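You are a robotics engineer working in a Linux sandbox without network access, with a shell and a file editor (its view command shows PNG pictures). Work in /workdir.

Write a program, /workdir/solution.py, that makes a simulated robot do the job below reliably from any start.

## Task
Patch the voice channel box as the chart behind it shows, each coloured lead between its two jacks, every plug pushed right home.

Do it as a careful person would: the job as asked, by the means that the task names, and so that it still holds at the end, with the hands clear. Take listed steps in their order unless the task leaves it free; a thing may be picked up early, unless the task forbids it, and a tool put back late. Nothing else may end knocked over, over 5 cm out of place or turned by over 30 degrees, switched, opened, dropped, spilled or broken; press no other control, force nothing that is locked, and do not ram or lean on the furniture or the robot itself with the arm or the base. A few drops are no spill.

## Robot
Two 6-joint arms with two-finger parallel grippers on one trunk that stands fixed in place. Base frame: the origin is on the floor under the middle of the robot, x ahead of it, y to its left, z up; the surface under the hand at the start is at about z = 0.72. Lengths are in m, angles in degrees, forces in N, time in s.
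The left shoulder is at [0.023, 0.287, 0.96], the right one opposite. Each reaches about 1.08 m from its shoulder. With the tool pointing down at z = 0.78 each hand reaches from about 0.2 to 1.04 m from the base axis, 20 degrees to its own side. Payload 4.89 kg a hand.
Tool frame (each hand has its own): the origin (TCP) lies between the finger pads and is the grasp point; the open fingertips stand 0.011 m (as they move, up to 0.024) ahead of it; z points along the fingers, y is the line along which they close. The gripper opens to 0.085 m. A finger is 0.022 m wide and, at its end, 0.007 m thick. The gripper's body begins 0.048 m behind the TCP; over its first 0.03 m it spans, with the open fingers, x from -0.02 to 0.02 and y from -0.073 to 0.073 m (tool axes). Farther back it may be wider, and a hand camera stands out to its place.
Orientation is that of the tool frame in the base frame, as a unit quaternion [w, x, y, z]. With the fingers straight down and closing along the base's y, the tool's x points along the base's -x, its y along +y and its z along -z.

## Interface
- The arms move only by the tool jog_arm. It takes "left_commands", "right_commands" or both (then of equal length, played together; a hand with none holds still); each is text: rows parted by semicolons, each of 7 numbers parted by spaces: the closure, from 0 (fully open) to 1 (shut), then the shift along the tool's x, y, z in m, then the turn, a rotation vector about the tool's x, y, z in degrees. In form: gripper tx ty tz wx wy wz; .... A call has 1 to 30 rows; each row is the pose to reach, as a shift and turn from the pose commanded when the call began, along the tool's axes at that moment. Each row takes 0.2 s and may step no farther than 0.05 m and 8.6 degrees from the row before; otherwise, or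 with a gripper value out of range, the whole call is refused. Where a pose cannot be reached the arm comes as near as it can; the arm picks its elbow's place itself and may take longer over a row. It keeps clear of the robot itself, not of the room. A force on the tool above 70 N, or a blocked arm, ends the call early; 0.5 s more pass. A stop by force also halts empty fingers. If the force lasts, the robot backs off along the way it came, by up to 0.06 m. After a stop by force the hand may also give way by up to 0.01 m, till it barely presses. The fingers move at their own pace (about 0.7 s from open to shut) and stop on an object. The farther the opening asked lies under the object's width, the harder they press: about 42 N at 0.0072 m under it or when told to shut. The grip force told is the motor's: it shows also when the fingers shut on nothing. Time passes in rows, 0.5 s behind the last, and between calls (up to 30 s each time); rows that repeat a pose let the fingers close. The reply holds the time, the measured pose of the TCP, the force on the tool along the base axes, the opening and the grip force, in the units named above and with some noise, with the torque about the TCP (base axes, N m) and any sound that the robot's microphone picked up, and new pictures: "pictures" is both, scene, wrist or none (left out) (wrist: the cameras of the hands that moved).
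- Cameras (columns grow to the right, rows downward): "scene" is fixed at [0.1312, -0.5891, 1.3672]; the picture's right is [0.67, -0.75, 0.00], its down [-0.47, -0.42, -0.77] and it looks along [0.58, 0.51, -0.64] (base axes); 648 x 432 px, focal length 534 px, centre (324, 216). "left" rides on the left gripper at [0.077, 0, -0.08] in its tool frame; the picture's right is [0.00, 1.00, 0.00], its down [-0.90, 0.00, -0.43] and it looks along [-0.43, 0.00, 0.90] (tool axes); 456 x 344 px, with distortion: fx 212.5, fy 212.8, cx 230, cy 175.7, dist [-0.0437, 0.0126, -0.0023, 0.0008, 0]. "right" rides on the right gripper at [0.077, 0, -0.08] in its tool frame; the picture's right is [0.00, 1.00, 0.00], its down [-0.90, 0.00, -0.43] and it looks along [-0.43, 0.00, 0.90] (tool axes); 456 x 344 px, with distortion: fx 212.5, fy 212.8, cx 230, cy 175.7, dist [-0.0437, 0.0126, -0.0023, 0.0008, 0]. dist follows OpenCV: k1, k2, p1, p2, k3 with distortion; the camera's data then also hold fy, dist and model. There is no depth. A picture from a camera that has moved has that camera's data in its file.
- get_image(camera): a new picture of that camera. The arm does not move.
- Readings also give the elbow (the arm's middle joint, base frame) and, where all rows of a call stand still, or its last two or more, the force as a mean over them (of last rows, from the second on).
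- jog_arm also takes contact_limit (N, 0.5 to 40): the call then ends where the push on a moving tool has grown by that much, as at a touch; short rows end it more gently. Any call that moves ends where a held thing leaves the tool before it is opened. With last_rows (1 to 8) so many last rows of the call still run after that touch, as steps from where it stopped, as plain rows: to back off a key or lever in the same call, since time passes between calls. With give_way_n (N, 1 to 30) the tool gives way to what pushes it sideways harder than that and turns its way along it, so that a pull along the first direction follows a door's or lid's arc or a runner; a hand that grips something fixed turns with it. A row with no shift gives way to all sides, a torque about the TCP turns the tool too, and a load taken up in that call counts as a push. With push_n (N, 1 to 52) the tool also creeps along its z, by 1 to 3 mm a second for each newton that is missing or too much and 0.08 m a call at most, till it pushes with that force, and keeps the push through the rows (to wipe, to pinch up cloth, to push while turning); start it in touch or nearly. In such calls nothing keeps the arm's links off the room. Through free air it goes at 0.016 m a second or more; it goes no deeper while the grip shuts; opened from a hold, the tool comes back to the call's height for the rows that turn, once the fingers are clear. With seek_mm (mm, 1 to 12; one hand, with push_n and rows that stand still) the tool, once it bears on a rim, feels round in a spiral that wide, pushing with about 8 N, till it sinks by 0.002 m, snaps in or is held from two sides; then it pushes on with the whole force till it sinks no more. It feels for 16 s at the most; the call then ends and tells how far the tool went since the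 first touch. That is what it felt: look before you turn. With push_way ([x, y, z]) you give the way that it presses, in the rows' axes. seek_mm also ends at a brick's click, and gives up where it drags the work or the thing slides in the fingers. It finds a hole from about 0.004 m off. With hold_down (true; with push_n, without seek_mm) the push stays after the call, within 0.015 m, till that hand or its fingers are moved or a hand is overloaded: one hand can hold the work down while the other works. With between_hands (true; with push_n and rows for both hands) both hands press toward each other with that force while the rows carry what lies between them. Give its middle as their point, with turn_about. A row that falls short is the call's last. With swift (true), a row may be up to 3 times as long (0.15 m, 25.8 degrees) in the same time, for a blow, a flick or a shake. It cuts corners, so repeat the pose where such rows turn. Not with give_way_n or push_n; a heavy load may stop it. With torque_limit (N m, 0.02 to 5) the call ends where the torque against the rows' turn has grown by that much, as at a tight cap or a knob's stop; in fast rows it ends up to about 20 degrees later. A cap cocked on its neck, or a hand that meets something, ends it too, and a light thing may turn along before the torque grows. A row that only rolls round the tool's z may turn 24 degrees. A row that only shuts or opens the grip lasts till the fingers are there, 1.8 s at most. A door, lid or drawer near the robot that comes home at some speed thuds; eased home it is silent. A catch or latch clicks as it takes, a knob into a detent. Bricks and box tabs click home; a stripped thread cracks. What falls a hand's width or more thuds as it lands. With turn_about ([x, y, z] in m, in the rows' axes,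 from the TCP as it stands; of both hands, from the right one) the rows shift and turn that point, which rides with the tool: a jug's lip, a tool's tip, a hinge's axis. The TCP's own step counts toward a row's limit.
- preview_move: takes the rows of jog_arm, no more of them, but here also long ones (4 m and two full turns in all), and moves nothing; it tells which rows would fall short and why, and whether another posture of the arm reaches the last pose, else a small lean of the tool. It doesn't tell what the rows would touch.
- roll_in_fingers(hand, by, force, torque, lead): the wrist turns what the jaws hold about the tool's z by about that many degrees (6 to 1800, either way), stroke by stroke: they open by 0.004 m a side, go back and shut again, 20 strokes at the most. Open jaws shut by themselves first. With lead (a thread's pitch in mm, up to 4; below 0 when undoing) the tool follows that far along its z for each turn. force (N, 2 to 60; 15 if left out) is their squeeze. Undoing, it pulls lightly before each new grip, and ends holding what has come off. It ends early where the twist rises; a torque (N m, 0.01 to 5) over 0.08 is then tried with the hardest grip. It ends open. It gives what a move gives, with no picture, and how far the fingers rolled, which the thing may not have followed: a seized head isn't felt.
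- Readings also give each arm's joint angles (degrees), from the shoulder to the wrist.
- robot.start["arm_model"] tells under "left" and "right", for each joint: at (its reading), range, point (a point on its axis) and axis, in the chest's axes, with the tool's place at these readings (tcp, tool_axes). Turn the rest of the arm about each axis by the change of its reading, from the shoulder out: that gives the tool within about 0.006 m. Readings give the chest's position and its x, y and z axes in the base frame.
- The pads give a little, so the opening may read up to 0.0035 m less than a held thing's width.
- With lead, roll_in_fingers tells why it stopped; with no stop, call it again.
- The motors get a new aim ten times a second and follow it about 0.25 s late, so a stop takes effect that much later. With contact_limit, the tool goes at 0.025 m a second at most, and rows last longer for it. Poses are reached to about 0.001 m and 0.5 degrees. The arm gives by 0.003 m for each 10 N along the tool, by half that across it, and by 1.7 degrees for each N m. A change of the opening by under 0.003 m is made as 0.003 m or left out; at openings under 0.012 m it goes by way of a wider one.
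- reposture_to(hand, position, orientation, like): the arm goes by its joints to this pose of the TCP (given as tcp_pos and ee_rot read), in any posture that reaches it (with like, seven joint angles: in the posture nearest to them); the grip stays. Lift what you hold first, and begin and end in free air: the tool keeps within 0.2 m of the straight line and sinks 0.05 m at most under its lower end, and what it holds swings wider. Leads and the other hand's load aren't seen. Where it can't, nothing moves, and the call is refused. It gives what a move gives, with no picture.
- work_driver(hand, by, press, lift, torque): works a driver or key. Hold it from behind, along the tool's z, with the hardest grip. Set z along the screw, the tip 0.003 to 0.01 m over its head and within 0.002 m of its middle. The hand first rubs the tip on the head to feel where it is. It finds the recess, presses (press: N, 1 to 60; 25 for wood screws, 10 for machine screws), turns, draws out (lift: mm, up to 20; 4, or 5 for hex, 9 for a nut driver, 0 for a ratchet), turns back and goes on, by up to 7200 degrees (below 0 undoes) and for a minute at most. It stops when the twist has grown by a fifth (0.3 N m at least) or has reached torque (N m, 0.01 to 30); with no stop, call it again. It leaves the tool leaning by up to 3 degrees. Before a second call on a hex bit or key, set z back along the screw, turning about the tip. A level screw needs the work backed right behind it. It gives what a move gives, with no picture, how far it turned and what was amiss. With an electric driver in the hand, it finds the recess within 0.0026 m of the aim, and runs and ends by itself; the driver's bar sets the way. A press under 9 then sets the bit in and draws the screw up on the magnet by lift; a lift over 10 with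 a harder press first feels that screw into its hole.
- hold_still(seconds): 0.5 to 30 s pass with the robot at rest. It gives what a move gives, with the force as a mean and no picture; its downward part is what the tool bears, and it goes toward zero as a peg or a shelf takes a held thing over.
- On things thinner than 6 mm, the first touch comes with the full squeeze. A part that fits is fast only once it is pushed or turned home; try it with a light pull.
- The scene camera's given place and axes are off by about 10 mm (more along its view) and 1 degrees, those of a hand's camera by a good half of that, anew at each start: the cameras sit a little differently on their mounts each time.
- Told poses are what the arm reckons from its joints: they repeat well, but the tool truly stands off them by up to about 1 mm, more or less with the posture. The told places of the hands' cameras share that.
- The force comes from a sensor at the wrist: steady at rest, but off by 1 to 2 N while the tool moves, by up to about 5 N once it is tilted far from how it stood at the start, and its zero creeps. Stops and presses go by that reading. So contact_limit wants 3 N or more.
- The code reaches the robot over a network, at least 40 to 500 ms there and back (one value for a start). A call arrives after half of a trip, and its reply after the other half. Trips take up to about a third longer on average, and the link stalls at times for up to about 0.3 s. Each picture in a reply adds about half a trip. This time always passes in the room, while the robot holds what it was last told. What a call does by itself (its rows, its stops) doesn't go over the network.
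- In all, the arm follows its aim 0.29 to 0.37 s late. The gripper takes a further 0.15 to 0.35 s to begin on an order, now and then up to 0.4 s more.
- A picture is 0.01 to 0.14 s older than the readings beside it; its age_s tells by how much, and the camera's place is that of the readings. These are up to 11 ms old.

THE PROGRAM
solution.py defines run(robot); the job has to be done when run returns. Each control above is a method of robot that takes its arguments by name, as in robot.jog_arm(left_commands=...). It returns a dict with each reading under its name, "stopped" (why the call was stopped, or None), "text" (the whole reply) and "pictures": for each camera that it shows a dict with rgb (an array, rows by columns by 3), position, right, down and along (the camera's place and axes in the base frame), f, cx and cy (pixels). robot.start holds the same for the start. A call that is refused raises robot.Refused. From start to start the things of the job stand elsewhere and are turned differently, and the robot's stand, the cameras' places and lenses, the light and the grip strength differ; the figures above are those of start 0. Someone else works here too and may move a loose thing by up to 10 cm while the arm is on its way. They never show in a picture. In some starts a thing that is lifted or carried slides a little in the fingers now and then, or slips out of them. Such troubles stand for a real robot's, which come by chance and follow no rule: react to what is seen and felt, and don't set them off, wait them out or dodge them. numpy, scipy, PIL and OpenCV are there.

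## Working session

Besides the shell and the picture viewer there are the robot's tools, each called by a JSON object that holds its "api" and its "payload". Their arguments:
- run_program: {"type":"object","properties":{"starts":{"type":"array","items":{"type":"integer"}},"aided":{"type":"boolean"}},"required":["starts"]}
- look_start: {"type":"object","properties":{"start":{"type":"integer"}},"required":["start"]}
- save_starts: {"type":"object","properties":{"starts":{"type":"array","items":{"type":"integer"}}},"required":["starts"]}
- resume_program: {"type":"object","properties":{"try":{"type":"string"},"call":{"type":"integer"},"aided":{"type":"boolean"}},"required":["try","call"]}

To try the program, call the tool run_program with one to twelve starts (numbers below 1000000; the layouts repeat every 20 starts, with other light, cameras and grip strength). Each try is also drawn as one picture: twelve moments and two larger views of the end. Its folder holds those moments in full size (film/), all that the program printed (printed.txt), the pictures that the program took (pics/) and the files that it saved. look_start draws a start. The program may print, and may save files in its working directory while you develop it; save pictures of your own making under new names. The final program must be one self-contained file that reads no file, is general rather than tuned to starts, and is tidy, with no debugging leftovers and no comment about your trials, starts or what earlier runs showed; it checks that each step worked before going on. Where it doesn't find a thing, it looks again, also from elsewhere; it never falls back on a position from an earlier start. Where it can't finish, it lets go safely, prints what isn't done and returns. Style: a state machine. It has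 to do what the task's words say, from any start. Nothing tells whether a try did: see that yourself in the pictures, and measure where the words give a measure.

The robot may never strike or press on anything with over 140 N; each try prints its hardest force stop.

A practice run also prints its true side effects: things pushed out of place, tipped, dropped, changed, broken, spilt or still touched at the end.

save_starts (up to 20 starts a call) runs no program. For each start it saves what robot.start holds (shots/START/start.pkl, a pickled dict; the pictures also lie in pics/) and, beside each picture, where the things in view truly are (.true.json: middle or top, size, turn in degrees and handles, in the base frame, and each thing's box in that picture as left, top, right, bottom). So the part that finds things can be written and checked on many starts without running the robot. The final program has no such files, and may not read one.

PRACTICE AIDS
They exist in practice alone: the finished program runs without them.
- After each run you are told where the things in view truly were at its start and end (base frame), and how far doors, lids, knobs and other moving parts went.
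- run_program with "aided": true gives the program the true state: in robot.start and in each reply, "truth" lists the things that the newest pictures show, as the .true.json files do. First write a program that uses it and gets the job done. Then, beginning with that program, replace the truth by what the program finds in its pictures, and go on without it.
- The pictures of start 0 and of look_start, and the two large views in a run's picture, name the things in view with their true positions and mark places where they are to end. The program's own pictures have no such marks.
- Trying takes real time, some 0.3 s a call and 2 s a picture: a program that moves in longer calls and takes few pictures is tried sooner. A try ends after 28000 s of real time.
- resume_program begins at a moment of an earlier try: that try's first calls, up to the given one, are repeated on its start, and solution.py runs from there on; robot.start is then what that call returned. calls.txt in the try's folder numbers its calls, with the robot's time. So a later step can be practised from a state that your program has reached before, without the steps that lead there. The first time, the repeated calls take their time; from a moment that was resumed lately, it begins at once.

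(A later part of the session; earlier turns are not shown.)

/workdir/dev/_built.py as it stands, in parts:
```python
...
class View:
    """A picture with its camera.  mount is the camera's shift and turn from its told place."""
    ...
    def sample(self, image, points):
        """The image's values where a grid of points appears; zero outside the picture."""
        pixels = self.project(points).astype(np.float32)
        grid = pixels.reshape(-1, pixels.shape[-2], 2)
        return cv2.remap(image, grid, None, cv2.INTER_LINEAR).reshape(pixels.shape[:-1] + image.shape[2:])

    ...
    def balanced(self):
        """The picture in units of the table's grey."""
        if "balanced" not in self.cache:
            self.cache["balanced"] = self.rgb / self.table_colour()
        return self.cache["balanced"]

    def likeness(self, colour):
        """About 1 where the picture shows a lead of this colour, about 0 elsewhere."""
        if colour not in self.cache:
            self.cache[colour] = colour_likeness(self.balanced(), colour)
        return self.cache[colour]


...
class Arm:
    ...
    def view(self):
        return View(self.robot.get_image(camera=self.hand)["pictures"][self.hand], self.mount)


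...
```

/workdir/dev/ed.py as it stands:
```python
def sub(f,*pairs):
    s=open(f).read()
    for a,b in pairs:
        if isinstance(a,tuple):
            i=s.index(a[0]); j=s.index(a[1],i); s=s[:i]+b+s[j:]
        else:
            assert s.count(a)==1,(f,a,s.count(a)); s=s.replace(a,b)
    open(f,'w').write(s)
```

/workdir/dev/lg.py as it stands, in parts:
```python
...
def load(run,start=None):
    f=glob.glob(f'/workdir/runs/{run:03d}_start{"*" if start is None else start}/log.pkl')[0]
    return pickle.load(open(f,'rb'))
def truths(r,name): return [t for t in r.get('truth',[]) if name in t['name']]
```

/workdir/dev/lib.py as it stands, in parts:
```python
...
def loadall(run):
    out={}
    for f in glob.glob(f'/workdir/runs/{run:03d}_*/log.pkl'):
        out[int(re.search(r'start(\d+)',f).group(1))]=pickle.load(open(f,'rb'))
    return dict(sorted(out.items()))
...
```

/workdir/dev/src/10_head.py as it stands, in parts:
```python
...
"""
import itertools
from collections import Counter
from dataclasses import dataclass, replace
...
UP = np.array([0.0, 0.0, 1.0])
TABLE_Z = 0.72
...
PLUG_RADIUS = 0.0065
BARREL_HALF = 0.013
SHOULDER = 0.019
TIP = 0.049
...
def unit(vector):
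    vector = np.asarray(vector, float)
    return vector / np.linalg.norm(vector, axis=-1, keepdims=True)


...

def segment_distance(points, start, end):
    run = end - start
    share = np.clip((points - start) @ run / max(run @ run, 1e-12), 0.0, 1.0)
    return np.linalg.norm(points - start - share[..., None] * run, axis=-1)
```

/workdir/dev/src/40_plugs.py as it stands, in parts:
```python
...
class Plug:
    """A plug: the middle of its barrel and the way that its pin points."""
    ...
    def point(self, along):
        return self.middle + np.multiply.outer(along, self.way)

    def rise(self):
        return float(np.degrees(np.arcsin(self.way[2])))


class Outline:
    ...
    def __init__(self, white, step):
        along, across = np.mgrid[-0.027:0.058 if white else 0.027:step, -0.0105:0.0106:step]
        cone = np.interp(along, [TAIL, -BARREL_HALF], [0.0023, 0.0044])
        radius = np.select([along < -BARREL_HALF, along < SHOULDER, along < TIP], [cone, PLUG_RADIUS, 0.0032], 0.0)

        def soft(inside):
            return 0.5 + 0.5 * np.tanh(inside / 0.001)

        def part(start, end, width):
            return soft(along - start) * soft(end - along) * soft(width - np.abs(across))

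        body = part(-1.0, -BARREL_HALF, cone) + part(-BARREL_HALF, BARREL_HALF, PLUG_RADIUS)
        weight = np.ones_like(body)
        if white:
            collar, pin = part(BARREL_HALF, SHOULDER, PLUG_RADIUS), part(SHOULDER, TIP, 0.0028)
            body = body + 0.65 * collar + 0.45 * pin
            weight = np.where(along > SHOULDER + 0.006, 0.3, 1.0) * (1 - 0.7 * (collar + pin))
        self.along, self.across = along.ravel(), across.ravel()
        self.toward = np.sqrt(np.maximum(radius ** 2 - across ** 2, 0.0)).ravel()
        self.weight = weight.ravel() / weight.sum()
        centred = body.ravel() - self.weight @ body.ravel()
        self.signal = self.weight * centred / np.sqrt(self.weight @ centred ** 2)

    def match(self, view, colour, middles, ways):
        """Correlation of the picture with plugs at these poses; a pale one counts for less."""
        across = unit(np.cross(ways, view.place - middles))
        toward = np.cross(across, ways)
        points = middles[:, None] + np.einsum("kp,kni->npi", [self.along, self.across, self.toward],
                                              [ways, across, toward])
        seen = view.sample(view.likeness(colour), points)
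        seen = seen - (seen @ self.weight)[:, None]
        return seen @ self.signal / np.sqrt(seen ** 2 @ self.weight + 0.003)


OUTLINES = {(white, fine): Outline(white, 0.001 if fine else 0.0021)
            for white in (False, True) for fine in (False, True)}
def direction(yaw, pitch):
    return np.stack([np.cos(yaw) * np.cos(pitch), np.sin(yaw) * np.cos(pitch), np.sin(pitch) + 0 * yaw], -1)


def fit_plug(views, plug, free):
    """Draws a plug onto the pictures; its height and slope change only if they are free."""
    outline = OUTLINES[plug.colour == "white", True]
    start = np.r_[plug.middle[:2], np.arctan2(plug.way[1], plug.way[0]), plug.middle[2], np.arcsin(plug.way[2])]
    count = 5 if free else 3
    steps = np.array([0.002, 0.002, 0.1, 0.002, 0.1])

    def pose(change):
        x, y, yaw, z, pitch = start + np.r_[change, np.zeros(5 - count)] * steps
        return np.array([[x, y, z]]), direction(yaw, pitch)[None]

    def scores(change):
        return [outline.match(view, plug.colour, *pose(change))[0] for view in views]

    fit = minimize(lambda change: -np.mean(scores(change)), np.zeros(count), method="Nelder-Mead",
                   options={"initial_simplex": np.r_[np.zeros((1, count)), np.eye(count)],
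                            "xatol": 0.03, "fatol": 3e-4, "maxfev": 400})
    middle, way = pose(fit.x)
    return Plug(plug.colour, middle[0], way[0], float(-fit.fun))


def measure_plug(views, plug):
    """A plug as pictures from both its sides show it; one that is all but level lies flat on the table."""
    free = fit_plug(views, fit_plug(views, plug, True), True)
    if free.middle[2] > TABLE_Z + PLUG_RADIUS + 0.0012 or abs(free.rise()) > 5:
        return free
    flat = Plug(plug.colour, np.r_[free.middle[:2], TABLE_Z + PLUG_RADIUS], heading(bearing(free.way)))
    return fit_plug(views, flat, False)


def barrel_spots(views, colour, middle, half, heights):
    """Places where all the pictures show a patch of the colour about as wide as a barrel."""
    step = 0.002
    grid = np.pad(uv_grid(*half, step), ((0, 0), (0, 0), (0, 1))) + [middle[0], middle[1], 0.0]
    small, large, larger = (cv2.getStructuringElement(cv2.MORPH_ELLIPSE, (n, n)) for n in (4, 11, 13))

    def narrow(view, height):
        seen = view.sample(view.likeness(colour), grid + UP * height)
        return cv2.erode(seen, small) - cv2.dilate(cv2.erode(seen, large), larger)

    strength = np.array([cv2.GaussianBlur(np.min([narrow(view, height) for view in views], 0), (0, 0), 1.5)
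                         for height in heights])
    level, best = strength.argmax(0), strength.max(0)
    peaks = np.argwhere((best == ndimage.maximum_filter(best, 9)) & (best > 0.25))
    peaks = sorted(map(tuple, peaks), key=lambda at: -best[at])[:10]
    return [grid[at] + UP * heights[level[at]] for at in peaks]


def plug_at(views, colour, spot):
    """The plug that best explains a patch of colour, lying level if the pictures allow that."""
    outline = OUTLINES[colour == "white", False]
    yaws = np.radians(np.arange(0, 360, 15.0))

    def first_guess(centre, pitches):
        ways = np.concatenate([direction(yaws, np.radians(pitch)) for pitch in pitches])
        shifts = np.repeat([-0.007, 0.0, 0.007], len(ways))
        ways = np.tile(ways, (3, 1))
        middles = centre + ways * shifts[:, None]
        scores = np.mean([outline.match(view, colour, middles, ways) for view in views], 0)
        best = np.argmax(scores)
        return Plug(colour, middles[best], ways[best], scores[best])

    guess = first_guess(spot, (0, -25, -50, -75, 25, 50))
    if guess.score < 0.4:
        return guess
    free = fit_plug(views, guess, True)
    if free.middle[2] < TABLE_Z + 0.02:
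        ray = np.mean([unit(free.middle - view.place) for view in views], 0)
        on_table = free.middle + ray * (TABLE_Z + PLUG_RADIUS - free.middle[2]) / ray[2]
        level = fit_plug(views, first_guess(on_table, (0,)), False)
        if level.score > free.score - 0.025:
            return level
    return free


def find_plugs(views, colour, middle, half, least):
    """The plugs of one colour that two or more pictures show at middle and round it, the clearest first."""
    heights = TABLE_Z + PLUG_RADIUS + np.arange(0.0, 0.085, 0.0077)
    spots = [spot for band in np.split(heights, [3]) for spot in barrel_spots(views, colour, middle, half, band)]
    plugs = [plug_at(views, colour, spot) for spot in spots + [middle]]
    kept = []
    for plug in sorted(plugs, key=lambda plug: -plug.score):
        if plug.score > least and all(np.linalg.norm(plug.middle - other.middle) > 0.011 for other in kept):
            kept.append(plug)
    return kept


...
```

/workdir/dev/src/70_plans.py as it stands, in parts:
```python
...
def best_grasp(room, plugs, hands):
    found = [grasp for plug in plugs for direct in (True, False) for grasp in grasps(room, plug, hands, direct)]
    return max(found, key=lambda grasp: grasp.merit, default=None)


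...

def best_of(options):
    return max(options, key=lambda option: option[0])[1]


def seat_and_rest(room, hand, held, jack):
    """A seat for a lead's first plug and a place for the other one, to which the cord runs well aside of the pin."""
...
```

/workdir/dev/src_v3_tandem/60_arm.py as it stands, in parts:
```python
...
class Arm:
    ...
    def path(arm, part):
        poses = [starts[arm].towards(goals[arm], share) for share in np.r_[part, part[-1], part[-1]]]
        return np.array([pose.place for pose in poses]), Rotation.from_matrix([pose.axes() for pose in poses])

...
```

View /workdir/dev/z.png

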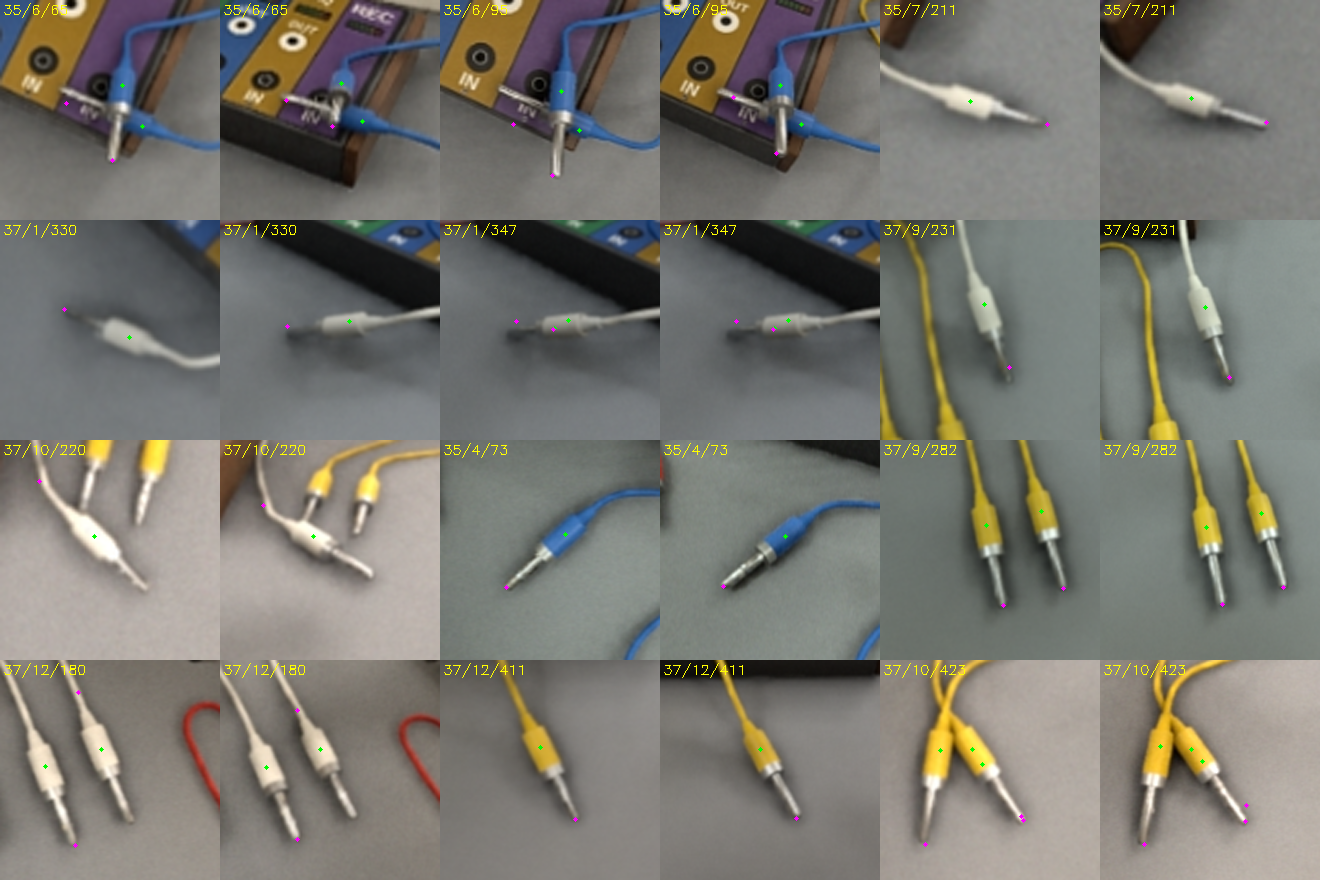

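```bash
cd /workdir/dev; cat > eva.py <<'E'
# the close measure on the logged aim pictures
import os; os.environ['OMP_NUM_THREADS']='1'; os.environ['OPENBLAS_NUM_THREADS']='1'
from lg import *
import sys, multiprocessing as mp
cv2.setNumThreads(1)
if not os.path.exists('aim.pkl'):
    S=[]
    for run in (35,37):
      for s,(st,log) in loadall(run).items():
        notes=open(glob.glob(f'/workdir/runs/{run:03d}_start{s}/notes.txt')[0]).read()
        G=[(int(m[0]),[float(x) for x in m[1:]]) for m in re.findall(r'\[(\d+) \d+s\] +best_grasp.*-> \w+ \(([-\d.]+),([-\d.]+),([-\d.]+) b([-\d]+) e([-\d]+)',notes)]
        for g,(n0,q) in enumerate(G):
            P=[]
            for n,t,h,r in log:
                if n>n0:
                    if t!='aim': break
                    if 'ctx' in r: P.append((h,r))
            if len(P)<2: continue
            h,r=P[-1]; c=r['ctx']; m=np.array(q[:3]); T=truths(r,c['colour']+' jumper plug')
            if not T: continue
            S.append(dict(id=f'{run}/{s}/{n0}',pics=[e['pictures'][h] for h,e in P],mount=c['arms'][h][3],colour=c['colour'],q=q,T=min(T,key=lambda t:np.linalg.norm(t['centre']-m))))
    pickle.dump(S,open('aim.pkl','wb'))
S=pickle.load(open('aim.pkl','rb'))
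def one(x):
    q=x['q']; p=measure_plug([View(i,x['mount']) for i in x['pics']],Plug(x['colour'],np.array(q[:3]),direction(np.radians(q[3]),np.radians(q[4]))))
    d=(x['T']['centre']-p.point(0.0135))*1e3; side=unit(np.cross(UP,p.way))
    return x['id'],x['colour'],d@p.way,d@side,d@np.cross(p.way,side),x['T']['tilt']-90-p.rise(),p.score,x['T']['tilt']
R=mp.Pool(2).map(one,S,4)
for name,sel in (('flat',lambda r:abs(r[7]-90)<=1),('tilted',lambda r:abs(r[7]-90)>1)):
    A=np.array([r[2:7] for r in R if sel(r) and abs(r[2])<5 and abs(r[5])<15])
    print(name,len(A),'mean',np.round(A.mean(0),2),'sd',np.round(A.std(0),2),'rise>3:',(abs(A[:,3])>3).sum())
print([(r[0],r[1][0],*np.round(r[2:7],1).tolist()) for r in R if abs(r[2])>=5 or abs(r[5])>=7 or r[6]<0.8])
E
python3 eva.py
python3 - <<'E'
from ed import sub
sub('src/40_plugs.py',
 ("        self.weight = weight.ravel() / weight.sum()\n","""        self.mirror = np.arange(body.size).reshape(body.shape)[:, ::-1].ravel()
        self.beside = soft(np.abs(across) - radius - 0.001).ravel()
        self.weight = weight.ravel() / weight.sum()
"""),
 ('''a pale one counts for less."""''','''a pale one counts for less, a neighbour hardly."""'''),
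 ("        seen = seen - (seen @ self.weight)[:, None]\n","""        seen = seen - 0.7 * self.beside * np.maximum(seen - seen[:, self.mirror] - 0.15, 0.0)
        seen = seen - (seen @ self.weight)[:, None]
"""),
 (("def fit_plug(","def barrel_spots"),'''def resting_height(pitch):
    """The height of the middle of a plug that touches the table with its barrel or its tip."""
    sin, cos = np.sin(pitch), np.cos(pitch)
    return TABLE_Z + max(PLUG_RADIUS * cos + max(BARREL_HALF * sin, -SHOULDER * sin), 0.003 - (TIP - 0.002) * sin)


def fit_plug(views, plug, count):
    """Draws a plug onto the pictures with 3 (level on the table), 4 (touching it) or 5 (free) unknowns."""
    outline = OUTLINES[plug.colour == "white", True]
    pitch = np.arcsin(plug.way[2]) if count > 3 else 0.0
    ray = np.mean([unit(plug.middle - view.place) for view in views], 0)
    middle = plug.middle + ray * (resting_height(pitch) - plug.middle[2]) / ray[2] * (count < 5)
    start = np.r_[middle[:2], np.arctan2(plug.way[1], plug.way[0]), pitch, middle[2]]
    steps = np.array([0.002, 0.002, 0.1, 0.1, 0.002])

    def pose(change):
        x, y, yaw, pitch, z = start + np.r_[change, np.zeros(5 - count)] * steps
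        return np.array([[x, y, z if count == 5 else resting_height(pitch)]]), direction(yaw, pitch)[None]

    def misfit(change):
        middles, ways = pose(change)
        sunk = max(resting_height(np.arcsin(ways[0, 2])) - middles[0, 2] - 0.002, 0.0)
        return 10 * sunk - np.mean([outline.match(view, plug.colour, middles, ways)[0] for view in views])

    fit = minimize(misfit, np.zeros(count), method="Nelder-Mead",
                   options={"initial_simplex": np.r_[np.zeros((1, count)), np.eye(count)],
                            "xatol": 0.03, "fatol": 3e-4, "maxfev": 400})
    middles, ways = pose(fit.x)
    return Plug(plug.colour, middles[0], ways[0], float(-fit.fun))


def measure_plug(views, plug, doubt=float(os.environ.get('DOUBT', 0.006))):
    """The pose that best explains a plug's pictures; within doubt, one that lies on the table is preferred."""
    fits = []
    for way in (plug.way, -plug.way):
        free = fit_plug(views, replace(plug, way=way), 5)
        fits.append((free.score, free))
        if free.middle[2] < TABLE_Z + 0.05 and free.score > max(fits)[0] - 0.15:
            level = fit_plug(views, free, 3)
            resting = [fit_plug(views, start, 4) for start in (free, replace(level, way=unit(level.way - UP * 0.25)))]
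            fits += [(level.score + doubt * float(os.environ.get('LV', 1.6)), level)] + [(fit.score + doubt, fit) for fit in resting]
    return best_of(fits)


'''.replace("max(fits)[0]","fits[0][0]")),
 (("    if guess.score < 0.4:","def find_plugs"),'''    return guess if guess.score < 0.5 else measure_plug(views, guess, 0.015)


'''))
sub('src/10_head.py',("import itertools\n","import itertools, os\n"),
 ("def segment_distance(",'''def best_of(options):
    return max(options, key=lambda option: option[0])[1]


def segment_distance('''))
sub('src/70_plans.py',('''def best_of(options):
    return max(options, key=lambda option: option[0])[1]


''',''))
E
for d in 0.002 0.006; do DOUBT=$d python3 eva.py; done
```

```text
flat 126 mean [ 0.63  0.08 -0.41 -0.4   0.94] sd [0.91 0.77 1.27 1.19 0.02] rise>3: 7
tilted 60 mean [ 0.64  0.21 -1.2  -0.91  0.92] sd [0.79 0.84 1.3  2.42 0.03] rise>3: 13
[('37/10/224', 'w', -28.1, 0.4, -3.0, 0.6, 0.9), ('37/12/182', 'w', -28.6, 0.1, -3.6, 1.2, 0.9), ('37/13/231', 'w', -25.8, 1.4, -2.1, 1.4, 0.9), ('37/13/357', 'w', -7.6, 1.7, -17.4, -31.2, 0.8), ('37/13/432', 'w', -4.3, 1.2, -12.9, -23.6, 0.8), ('37/13/453', 'w', -6.9, 1.3, -15.4, -30.1, 0.8)]
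flat 128 mean [ 0.59  0.02 -1.45 -1.79  0.94] sd [0.92 0.8  1.54 3.71 0.02] rise>3: 54
tilted 63 mean [ 0.64  0.16 -2.32 -1.76  0.93] sd [0.88 0.89 1.82 3.97 0.03] rise>3: 36
[('35/0/178', 'w', -27.5, -0.3, -2.6, -1.1, 0.9), ('35/3/372', 'y', 1.5, 0.4, -3.3, -7.8, 0.9), ('35/4/353', 'y', 0.7, 1.1, -3.2, -7.8, 0.9), ('35/6/412', 'y', -0.1, 0.1, -2.7, -7.0, 0.9), ('35/6/536', 'r', 0.6, 0.1, -3.8, -7.3, 0.9), ('35/7/312', 'y', 0.9, -0.6, -3.6, -8.7, 0.9), ('37/1/537', 'y', 0.3, 0.8, -2.9, -7.3, 0.9), ('37/3/417', 'y', 1.3, 0.0, -3.2, -7.7, 0.9), ('37/8/281', 'y', 0.7, 0.3, -3.5, -8.6, 0.9), ('37/9/284', 'y', 0.7, -0.7, -3.6, -8.7, 0.9), ('37/9/388', 'r', 0.7, -0.1, -2.9, -7.2, 0.9), ('37/9/473', 'r', 0.5, 0.1, -2.9, -7.4, 0.9), ('37/10/1261', 'r', 0.1, 1.5, -3.4, -7.3, 0.9), ('37/11/386', 'y', 0.9, -0.1, -3.1, -7.6, 0.9), ('37/12/215', 'w', 1.0, 1.5, -0.2, 7.5, 0.9), ('37/12/458', 'r', 1.6, -0.3, -3.1, -7.4, 0.9), ('37/13/357', 'w', -1.6, 1.7, -7.9, -10.7, 0.9), ('37/13/432', 'w', -1.1, 1.5, -6.1, -9.9, 0.9), ('37/13/453', 'w', -1.3, 1.6, -6.5, -10.9, 0.9)]
flat 128 mean [ 0.59 -0.02 -0.5  -0.38  0.94] sd [0.91 0.83 1.5  3.69 0.02] rise>3: 40
tilted 63 mean [ 0.67  0.13 -1.44  0.1   0.93] sd [0.9  0.92 1.72 3.56 0.03] rise>3: 16
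[('35/0/178', 'w', -27.5, -0.3, -2.6, -1.1, 0.9), ('35/2/334', 'y', 0.3, -0.3, -3.7, -9.1, 0.9), ('35/3/372', 'y', 1.5, 0.4, -3.3, -7.8, 0.9), ('35/4/353', 'y', 0.7, 1.1, -3.2, -7.8, 0.9), ('35/4/444', 'r', 0.9, 0.1, -3.8, -9.2, 0.9), ('35/6/536', 'r', 0.6, 0.1, -3.8, -7.3, 0.9), ('35/7/312', 'y', 0.9, -0.6, -3.6, -8.7, 0.9), ('37/3/417', 'y', 1.3, 0.0, -3.2, -7.7, 0.9), ('37/8/281', 'y', 0.7, 0.3, -3.5, -8.6, 0.9), ('37/9/284', 'y', 0.7, -0.7, -3.6, -8.7, 0.9), ('37/9/388', 'r', 0.7, -0.1, -2.9, -7.2, 0.9), ('37/9/473', 'r', 0.5, 0.1, -2.9, -7.4, 0.9), ('37/10/1261', 'r', 0.1, 1.5, -3.4, -7.3, 0.9), ('37/11/386', 'y', 0.9, -0.1, -3.1, -7.6, 0.9), ('37/12/215', 'w', 1.0, 1.5, -0.2, 7.5, 0.9), ('37/12/458', 'r', 1.6, -0.3, -3.1, -7.4, 0.9), ('37/13/357', 'w', -1.6, 1.7, -7.9, -10.7, 0.9), ('37/13/432', 'w', -1.1, 1.5, -6.1, -9.9, 0.9), ('37/13/453', 'w', -1.3, 1.6, -6.5, -10.9, 0.9), ('37/13/554', 'y', -0.2, -1.1, -3.8, -9.5, 0.9)]
```

```bash
cd /workdir/dev; python3 - <<'E'
from ed import sub
sub('src/40_plugs.py',
 (("def resting_height(","def barrel_spots"),'''def fit_plug(views, plug, free):
    """Draws a plug onto the pictures; one that is not free is taken to lie level on the table."""
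    outline = OUTLINES[plug.colour == "white", True]
    ray = np.mean([unit(plug.middle - view.place) for view in views], 0)
    middle = plug.middle if free else plug.middle + ray * (TABLE_Z + PLUG_RADIUS - plug.middle[2]) / ray[2]
    start = np.r_[middle[:2], np.arctan2(plug.way[1], plug.way[0]), middle[2], np.arcsin(plug.way[2]) * free]
    count = 5 if free else 3
    steps = np.array([0.002, 0.002, 0.1, 0.002, 0.1])

    def pose(change):
        x, y, yaw, z, pitch = start + np.r_[change, np.zeros(5 - count)] * steps
        return np.array([[x, y, z]]), direction(yaw, pitch)[None]

    def misfit(change):
        middles, ways = pose(change)
        sunk = max(TABLE_Z - middles[0, 2] - min(TIP * ways[0, 2], -0.002), 0.0)
        return 5 * sunk - np.mean([outline.match(view, plug.colour, middles, ways)[0] for view in views])

    fit = minimize(misfit, np.zeros(count), method="Nelder-Mead",
                   options={"initial_simplex": np.r_[np.zeros((1, count)), np.eye(count)],
                            "xatol": 0.03, "fatol": 3e-4, "maxfev": 400})
    middles, ways = pose(fit.x)
    return Plug(plug.colour, middles[0], ways[0], float(-fit.fun))


def measure_plug(views, plug):
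    """A plug as pictures from both its sides show it; one that is all but level lies flat on the table."""
    free = fit_plug(views, fit_plug(views, plug, True), True)
    if free.middle[2] > TABLE_Z + PLUG_RADIUS + 0.0022 or abs(free.rise()) > 5:
        return free
    return fit_plug(views, free, False)


'''),
 (("    return guess if guess.score < 0.5","def find_plugs"),'''    if guess.score < 0.4:
        return guess
    free = fit_plug(views, guess, True)
    if free.middle[2] < TABLE_Z + 0.03:
        ray = np.mean([unit(free.middle - view.place) for view in views], 0)
        on_table = free.middle + ray * (TABLE_Z + PLUG_RADIUS - free.middle[2]) / ray[2]
        level = fit_plug(views, first_guess(on_table, (0,)), False)
        if level.score > free.score - 0.025:
            return level
    return free


'''))
sub('src/10_head.py',("import itertools, os\n","import itertools\n"))
E
python3 eva.py; cat > wd.py <<'E'
from lg import *
ims=[]; 
for f in ('aim.pkl','set.pkl'):
  rows=[]
  for x in pickle.load(open(f,'rb')):
    if x['colour']!='white': continue
    vs=[View(i,x['mount']) for i in x['pics']]
    for T in ([x['T']] if f=='aim.pkl' else x['T'][:1]):
        c=np.array(T['centre'])
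        if max(np.linalg.norm(v.place-c) for v in vs)>0.385 or c[2]>0.75: continue
        e=np.radians(T['tilt']-90); o=OUTLINES[True,False]
        ways=direction(np.radians(np.arange(0,360,6.)),e); sc=np.mean([o.match(v,'white',c-ways*0.0135,ways) for v in vs],0); w=ways[sc.argmax()]
        p=fit_plug(vs,Plug('white',c-w*0.0135,w),True)
        if p.score<0.75 or np.linalg.norm(p.point(0.0135)-c)>0.008: continue
        q=fit_plug(vs,Plug('white',p.point(0.003),-p.way),True)
        a=np.arange(-0.06,0.0701,0.001)
        prof=np.mean([v.sample(v.balanced(),p.point(a)[None])[0].min(-1) for v in vs],0)
        rows.append((x['id'],p.score-q.score,prof/prof[52:69].mean(),(q.middle-p.middle)@p.way))
  print(f,len(rows),np.round(np.percentile([r[1] for r in rows],[0,5,25,50]),3),np.round(np.percentile([r[3] for r in rows],[5,50,95]),4))
  A=np.array([r[2] for r in rows]); ims.append(cv2.resize((A*200).clip(0,255).astype(np.uint8),(655,4*len(A)),interpolation=cv2.INTER_NEAREST))
  for lo in range(-45,60,5): print(lo,np.round(np.percentile(A[:,lo+60:lo+65].mean(1),[2,50,98]),2),end='; ')
  print()
cv2.imwrite('z.png',np.vstack(ims))
E
python3 wd.py
```

```text
flat 126 mean [ 0.73  0.01 -1.05 -1.23  0.94] sd [0.93 0.78 2.04 3.27 0.02] rise>3: 46
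tilted 63 mean [ 0.62  0.19 -2.75 -2.7   0.93] sd [0.9  0.89 1.59 3.54 0.03] rise>3: 36
[('35/6/536', 'r', 0.6, 0.1, -3.8, -7.3, 0.9), ('35/7/312', 'y', 1.1, -0.6, -4.0, -7.1, 0.9), ('37/3/551', 'r', 1.5, -0.1, -4.1, -7.0, 0.9), ('37/10/224', 'w', -28.1, 0.4, -2.8, 0.1, 0.9), ('37/10/1261', 'r', 0.1, 1.5, -3.4, -7.1, 0.9), ('37/12/182', 'w', -28.5, 0.2, -3.5, 1.8, 0.9), ('37/12/215', 'w', 0.5, 1.8, 0.8, 10.0, 0.9), ('37/12/458', 'r', 1.6, -0.2, -3.4, -7.2, 0.9), ('37/13/231', 'w', -25.9, 1.4, -2.3, 0.7, 0.9), ('37/13/357', 'w', -1.6, 1.7, -7.9, -10.7, 0.9), ('37/13/432', 'w', -1.2, 1.6, -6.5, -10.9, 0.9), ('37/13/453', 'w', -1.3, 1.5, -6.6, -11.3, 0.9)]
aim.pkl 51 [-0.006  0.005  0.017  0.033] [-0.0027 -0.0009  0.0002]
-45 [0.59 0.91 1.08]; -40 [0.73 0.94 1.11]; -35 [0.79 0.98 1.08]; -30 [0.87 0.96 1.07]; -25 [0.91 0.98 1.04]; -20 [0.91 0.98 1.04]; -15 [0.9  0.96 1.02]; -10 [0.98 1.   1.04]; -5 [1.   1.   1.01]; 0 [0.99 1.   1.  ]; 5 [0.97 1.   1.01]; 10 [0.8  0.99 1.04]; 15 [0.58 0.9  1.14]; 20 [0.58 0.83 1.05]; 25 [0.41 0.79 1.03]; 30 [0.37 0.7  1.03]; 35 [0.31 0.55 1.01]; 40 [0.27 0.46 0.98]; 45 [0.24 0.46 0.78]; 50 [0.44 0.56 0.62]; 55 [0.51 0.6  0.67]; 
set.pkl 101 [-0.006  0.013  0.03   0.036] [-0.0017 -0.0001  0.0017]
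-45 [0.63 0.92 1.15]; -40 [0.72 0.93 1.12]; -35 [0.79 0.94 1.11]; -30 [0.85 0.93 1.08]; -25 [0.91 0.98 1.08]; -20 [0.92 1.   1.09]; -15 [0.95 1.   1.04]; -10 [0.97 1.   1.02]; -5 [0.99 1.   1.01]; 0 [0.99 1.   1.02]; 5 [0.98 1.   1.03]; 10 [0.84 0.95 1.02]; 15 [0.66 0.85 1.04]; 20 [0.61 0.81 1.05]; 25 [0.55 0.86 1.06]; 30 [0.49 0.86 1.07]; 35 [0.45 0.81 1.05]; 40 [0.45 0.73 1.03]; 45 [0.4  0.63 0.91]; 50 [0.43 0.56 0.66]; 55 [0.53 0.6  0.69]; 
```

```bash
cd /workdir/dev; python3 - <<'E'
from ed import sub
sub('src/40_plugs.py',
 ("    def match(self, view, colour, middles, ways):","    def match(self, view, colour, middles, ways, crowded=False):"),
 ('''a pale one counts for less, a neighbour hardly."""''','''a crowded one may have a neighbour on one side."""'''),
 ("        seen = seen - 0.7 * self.beside * np.maximum(seen - seen[:, self.mirror] - 0.15, 0.0)\n",
  "        if crowded:\n            seen = seen - 0.8 * self.beside * np.maximum(seen - seen[:, self.mirror] - 0.2, 0.0)\n"),
 ("outline.match(view, plug.colour, middles, ways)[0] for view in views])","outline.match(view, plug.colour, middles, ways, not free)[0] for view in views])"),
 (("def measure_plug(","def barrel_spots"),'''def cord_trail(view, plug):
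    """How faint the best trail of a lead's colour gets on its way out from a plug's tail, to beyond a pin's length."""
    along, across = np.mgrid[-0.022:-0.066:-0.001, -0.04:0.0401:0.001]
    aside = unit(np.cross(plug.way, view.place - plug.middle))
    rows = view.sample(view.likeness(plug.colour), plug.point(along) + across[..., None] * aside)
    trail = np.where(np.abs(across[0]) < 0.003, 1.0, 0.0)
    for row in rows:
        trail = np.minimum(ndimage.maximum_filter1d(trail, 5), row)
    return trail.max()


def right_way_round(views, plug):
    """A white plug looks much the same from both ends, but its cord leaves only one."""
    turned = replace(plug, way=-plug.way)
    if plug.colour == "white" and sum(cord_trail(view, turned) - cord_trail(view, plug) for view in views) > 0:
        return turned
    return plug


def measure_plug(views, plug):
    """A plug as pictures from both its sides show it; one that is all but level lies flat on the table."""
    free = fit_plug(views, right_way_round(views, fit_plug(views, plug, True)), True)
    level = fit_plug(views, right_way_round(views, plug), False)
    all_but_level = free.middle[2] < TABLE_Z + PLUG_RADIUS + 0.0012 and abs(free.rise()) < 5
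    return level if all_but_level or level.score > free.score + 0.03 else free


'''),
 (("    def first_guess(centre, pitches):","def find_plugs"),'''    def fitted(centre, pitches, free):
        ways = np.concatenate([direction(yaws, np.radians(pitch)) for pitch in pitches])
        shifts = np.repeat([-0.007, 0.0, 0.007], len(ways))
        ways = np.tile(ways, (3, 1))
        middles = centre + ways * shifts[:, None]
        scores = np.mean([outline.match(view, colour, middles, ways, not free) for view in views], 0)
        best = np.argmax(scores)
        guess = Plug(colour, middles[best], ways[best], scores[best])
        if guess.score < 0.4:
            return guess
        return fit_plug(views, right_way_round(views, fit_plug(views, guess, free)), free)

    free = fitted(spot, (0, -25, -50, -75, 25, 50), True)
    if free.middle[2] < TABLE_Z + 0.04:
        level = fitted(on_table(views, free.middle), (0,), False)
        if level.score > free.score - 0.02:
            return level
    return free


'''),
 ('''    ray = np.mean([unit(plug.middle - view.place) for view in views], 0)
    middle = plug.middle if free else plug.middle + ray * (TABLE_Z + PLUG_RADIUS - plug.middle[2]) / ray[2]
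''','''    middle = plug.middle if free else on_table(views, plug.middle)
'''),
 ("def fit_plug(",'''def on_table(views, place):
    """Where a plug would lie on the table that the pictures show at about this place."""
    ray = np.mean([unit(place - view.place) for view in views], 0)
    return place + ray * (TABLE_Z + PLUG_RADIUS - place[2]) / ray[2]


def fit_plug('''))
s=open('wd.py').read()
s=s.replace("rows.append((x['id'],p.score-q.score,","rows.append((x['id'],np.mean([cord_trail(v,p)-cord_trail(v,replace(p,way=-p.way)) for v in vs]),")
s=s.replace("  for lo in range","  if 0:\n   for lo in range")
open('wd.py','w').write(s)
E
python3 wd.py; python3 eva.py; python3 ev.py 1 2>&1 | sed 's/np.float64//g' | cut -c1-1000
```

```text
aim.pkl 51 [0.054 0.147 0.414 0.57 ] [-0.0022 -0.0008  0.0003]

set.pkl 101 [-0.149  0.113  0.543  0.636] [-0.0015  0.      0.0017]

flat 129 mean [ 0.61  0.05 -0.46 -0.42  0.94] sd [0.92 0.77 1.3  1.21 0.02] rise>3: 7
tilted 58 mean [ 0.67  0.2  -1.1  -0.87  0.93] sd [0.76 0.84 1.17 2.26 0.03] rise>3: 11
[('37/13/310', 'w', -29.2, -0.7, -2.9, -15.8, 0.8), ('37/13/357', 'w', -7.6, 1.7, -17.4, -31.2, 0.8), ('37/13/378', 'w', -30.7, -1.1, -3.1, -23.4, 0.8), ('37/13/432', 'w', -4.3, 1.2, -12.9, -23.6, 0.8), ('37/13/453', 'w', -6.9, 1.3, -15.4, -30.1, 0.8)]
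near Counter({'ok': 526, 'false': 142, 'miss': 30, 'flip': 4})
  red 107 [0.91 0.91 0.93]
  yellow 159 [0.83 0.85 0.9 ]
  white 140 [0.71 0.86 0.94]
  blue 120 [0.82 0.85 0.95]
  miss/flip [('35/6/65', 'b', 'm', 0), ('35/6/69', 'b', 'm', 0), ('35/6/73', 'b', 'm', 0), ('35/6/91', 'b', 'm', 0), ('35/6/95', 'b', 'm', 0), ('35/6/99', 'b', 'm', 0), ('35/6/107', 'b', 'm', 0), ('35/6/111', 'b', 'm', 0), ('35/6/115', 'b', 'm', 0), ('37/1/330', 'w', 'm', 0), ('37/1/347', 'w', 'm', 0), ('37/1/406', 'w', 'f', 0.79), ('37/1/438', 'w', 'f', 0.86), ('37/9/282', 'y', 'm', 0), ('37/10/220', 'w', 'f', 0.89), ('37/10/399', 'y', 'm', 0), ('37/10/428', 'y', 'm', 0), ('37/10/450', 'y', 'm', 0), ('37/10/478', 'y', 'm', 0), ('37/10/482', 'y', 'm', 0), ('37/10/487', 'y', 'm', 0), ('37/10/510', 'y', 'm', 0), ('37/10/535', 'y', 'm', 0), ('37/10/555', 'y', 'm', 0), ('37/10/616', 'y', 'm', 0)]
  false [('35/4/73', 'b', 0.97, (0.737)), ('37/9/282', 'y', 0.95, (0.737)), ('37/1/347', 'w', 0.93, (0.73)), ('35/4/73', 'b', 0.89, (0.726)), ('35/6/65', 'b', 0.88, (0.775)), ('37/12/411', 'y', 0.85, (0.762)), ('35/4/261', 'w', 0.85, (0.726)), ('37/10/709', 'y', 0.84, (0.726)), ('37/9/231', 'w', 0.84, (0.726)), ('37/10/668', 'y', 0.84, (0.726))]
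far Counter({'ok': 86, 'false': 40, 'miss': 16, 'flip': 6})
  red 23 [0.9  0.9  0.92]
  yellow 26 [0.67 0.72 0.88]
  white 16 [0.7  0.72 0.92]
  blue 21 [0.9  0.92 0.95]
  miss/flip [('35/6/78', 'b', 'm', 0), ('37/1/268', 'w', 'm', 0), ('37/1/318', 'w', 'm', 0), ('37/1/390', 'w', 'f', 0.87), ('37/1/395', 'w', 'm', 0), ('37/1/413', 'w', 'f', 0.85), ('37/1/434', 'w', 'f', 0.9), ('37/10/214', 'w', 'f', 0.89), ('37/10/408', 'y', 'f', 0.67), ('37/10/415', 'y', 'm', 0), ('37/10/470', 'y', 'm', 0), ('37/10/470', 'y', 'm', 0), ('37/10/519', 'y', 'm', 0), ('37/10/519', 'y', 'm', 0), ('37/10/574', 'y', 'm', 0), ('37/10/581', 'y', 'm', 0), ('37/10/636', 'y', 'm', 0), ('37/10/834', 'y', 'm', 0), ('37/10/910', 'y', 'f', 0.68), ('37/10/972', 'y', 'm', 0), ('37/10/1080', 'y', 'm', 0), ('37/13/290', 'w', 'm', 0)]
  false [('37/10/495', 'y', 0.88, (0.726)), ('37/10/656', 'y', 0.87, (0.726)), ('37/9/227', 'w', 0.87, (0.726)), ('37/10/495', 'y', 0.85, (0.726)), ('35/2/385', 'y', 0.77, (0.753)), ('35/5/358', 'y', 0.76, (0.757)), ('37/10/834', 'y', 0.76, (0.726)), ('37/10/581', 'y', 0.76, (0.732)), ('37/10/495', 'y', 0.75, (0.731)), ('37/10/415', 'y', 0.75, (0.731))]
```

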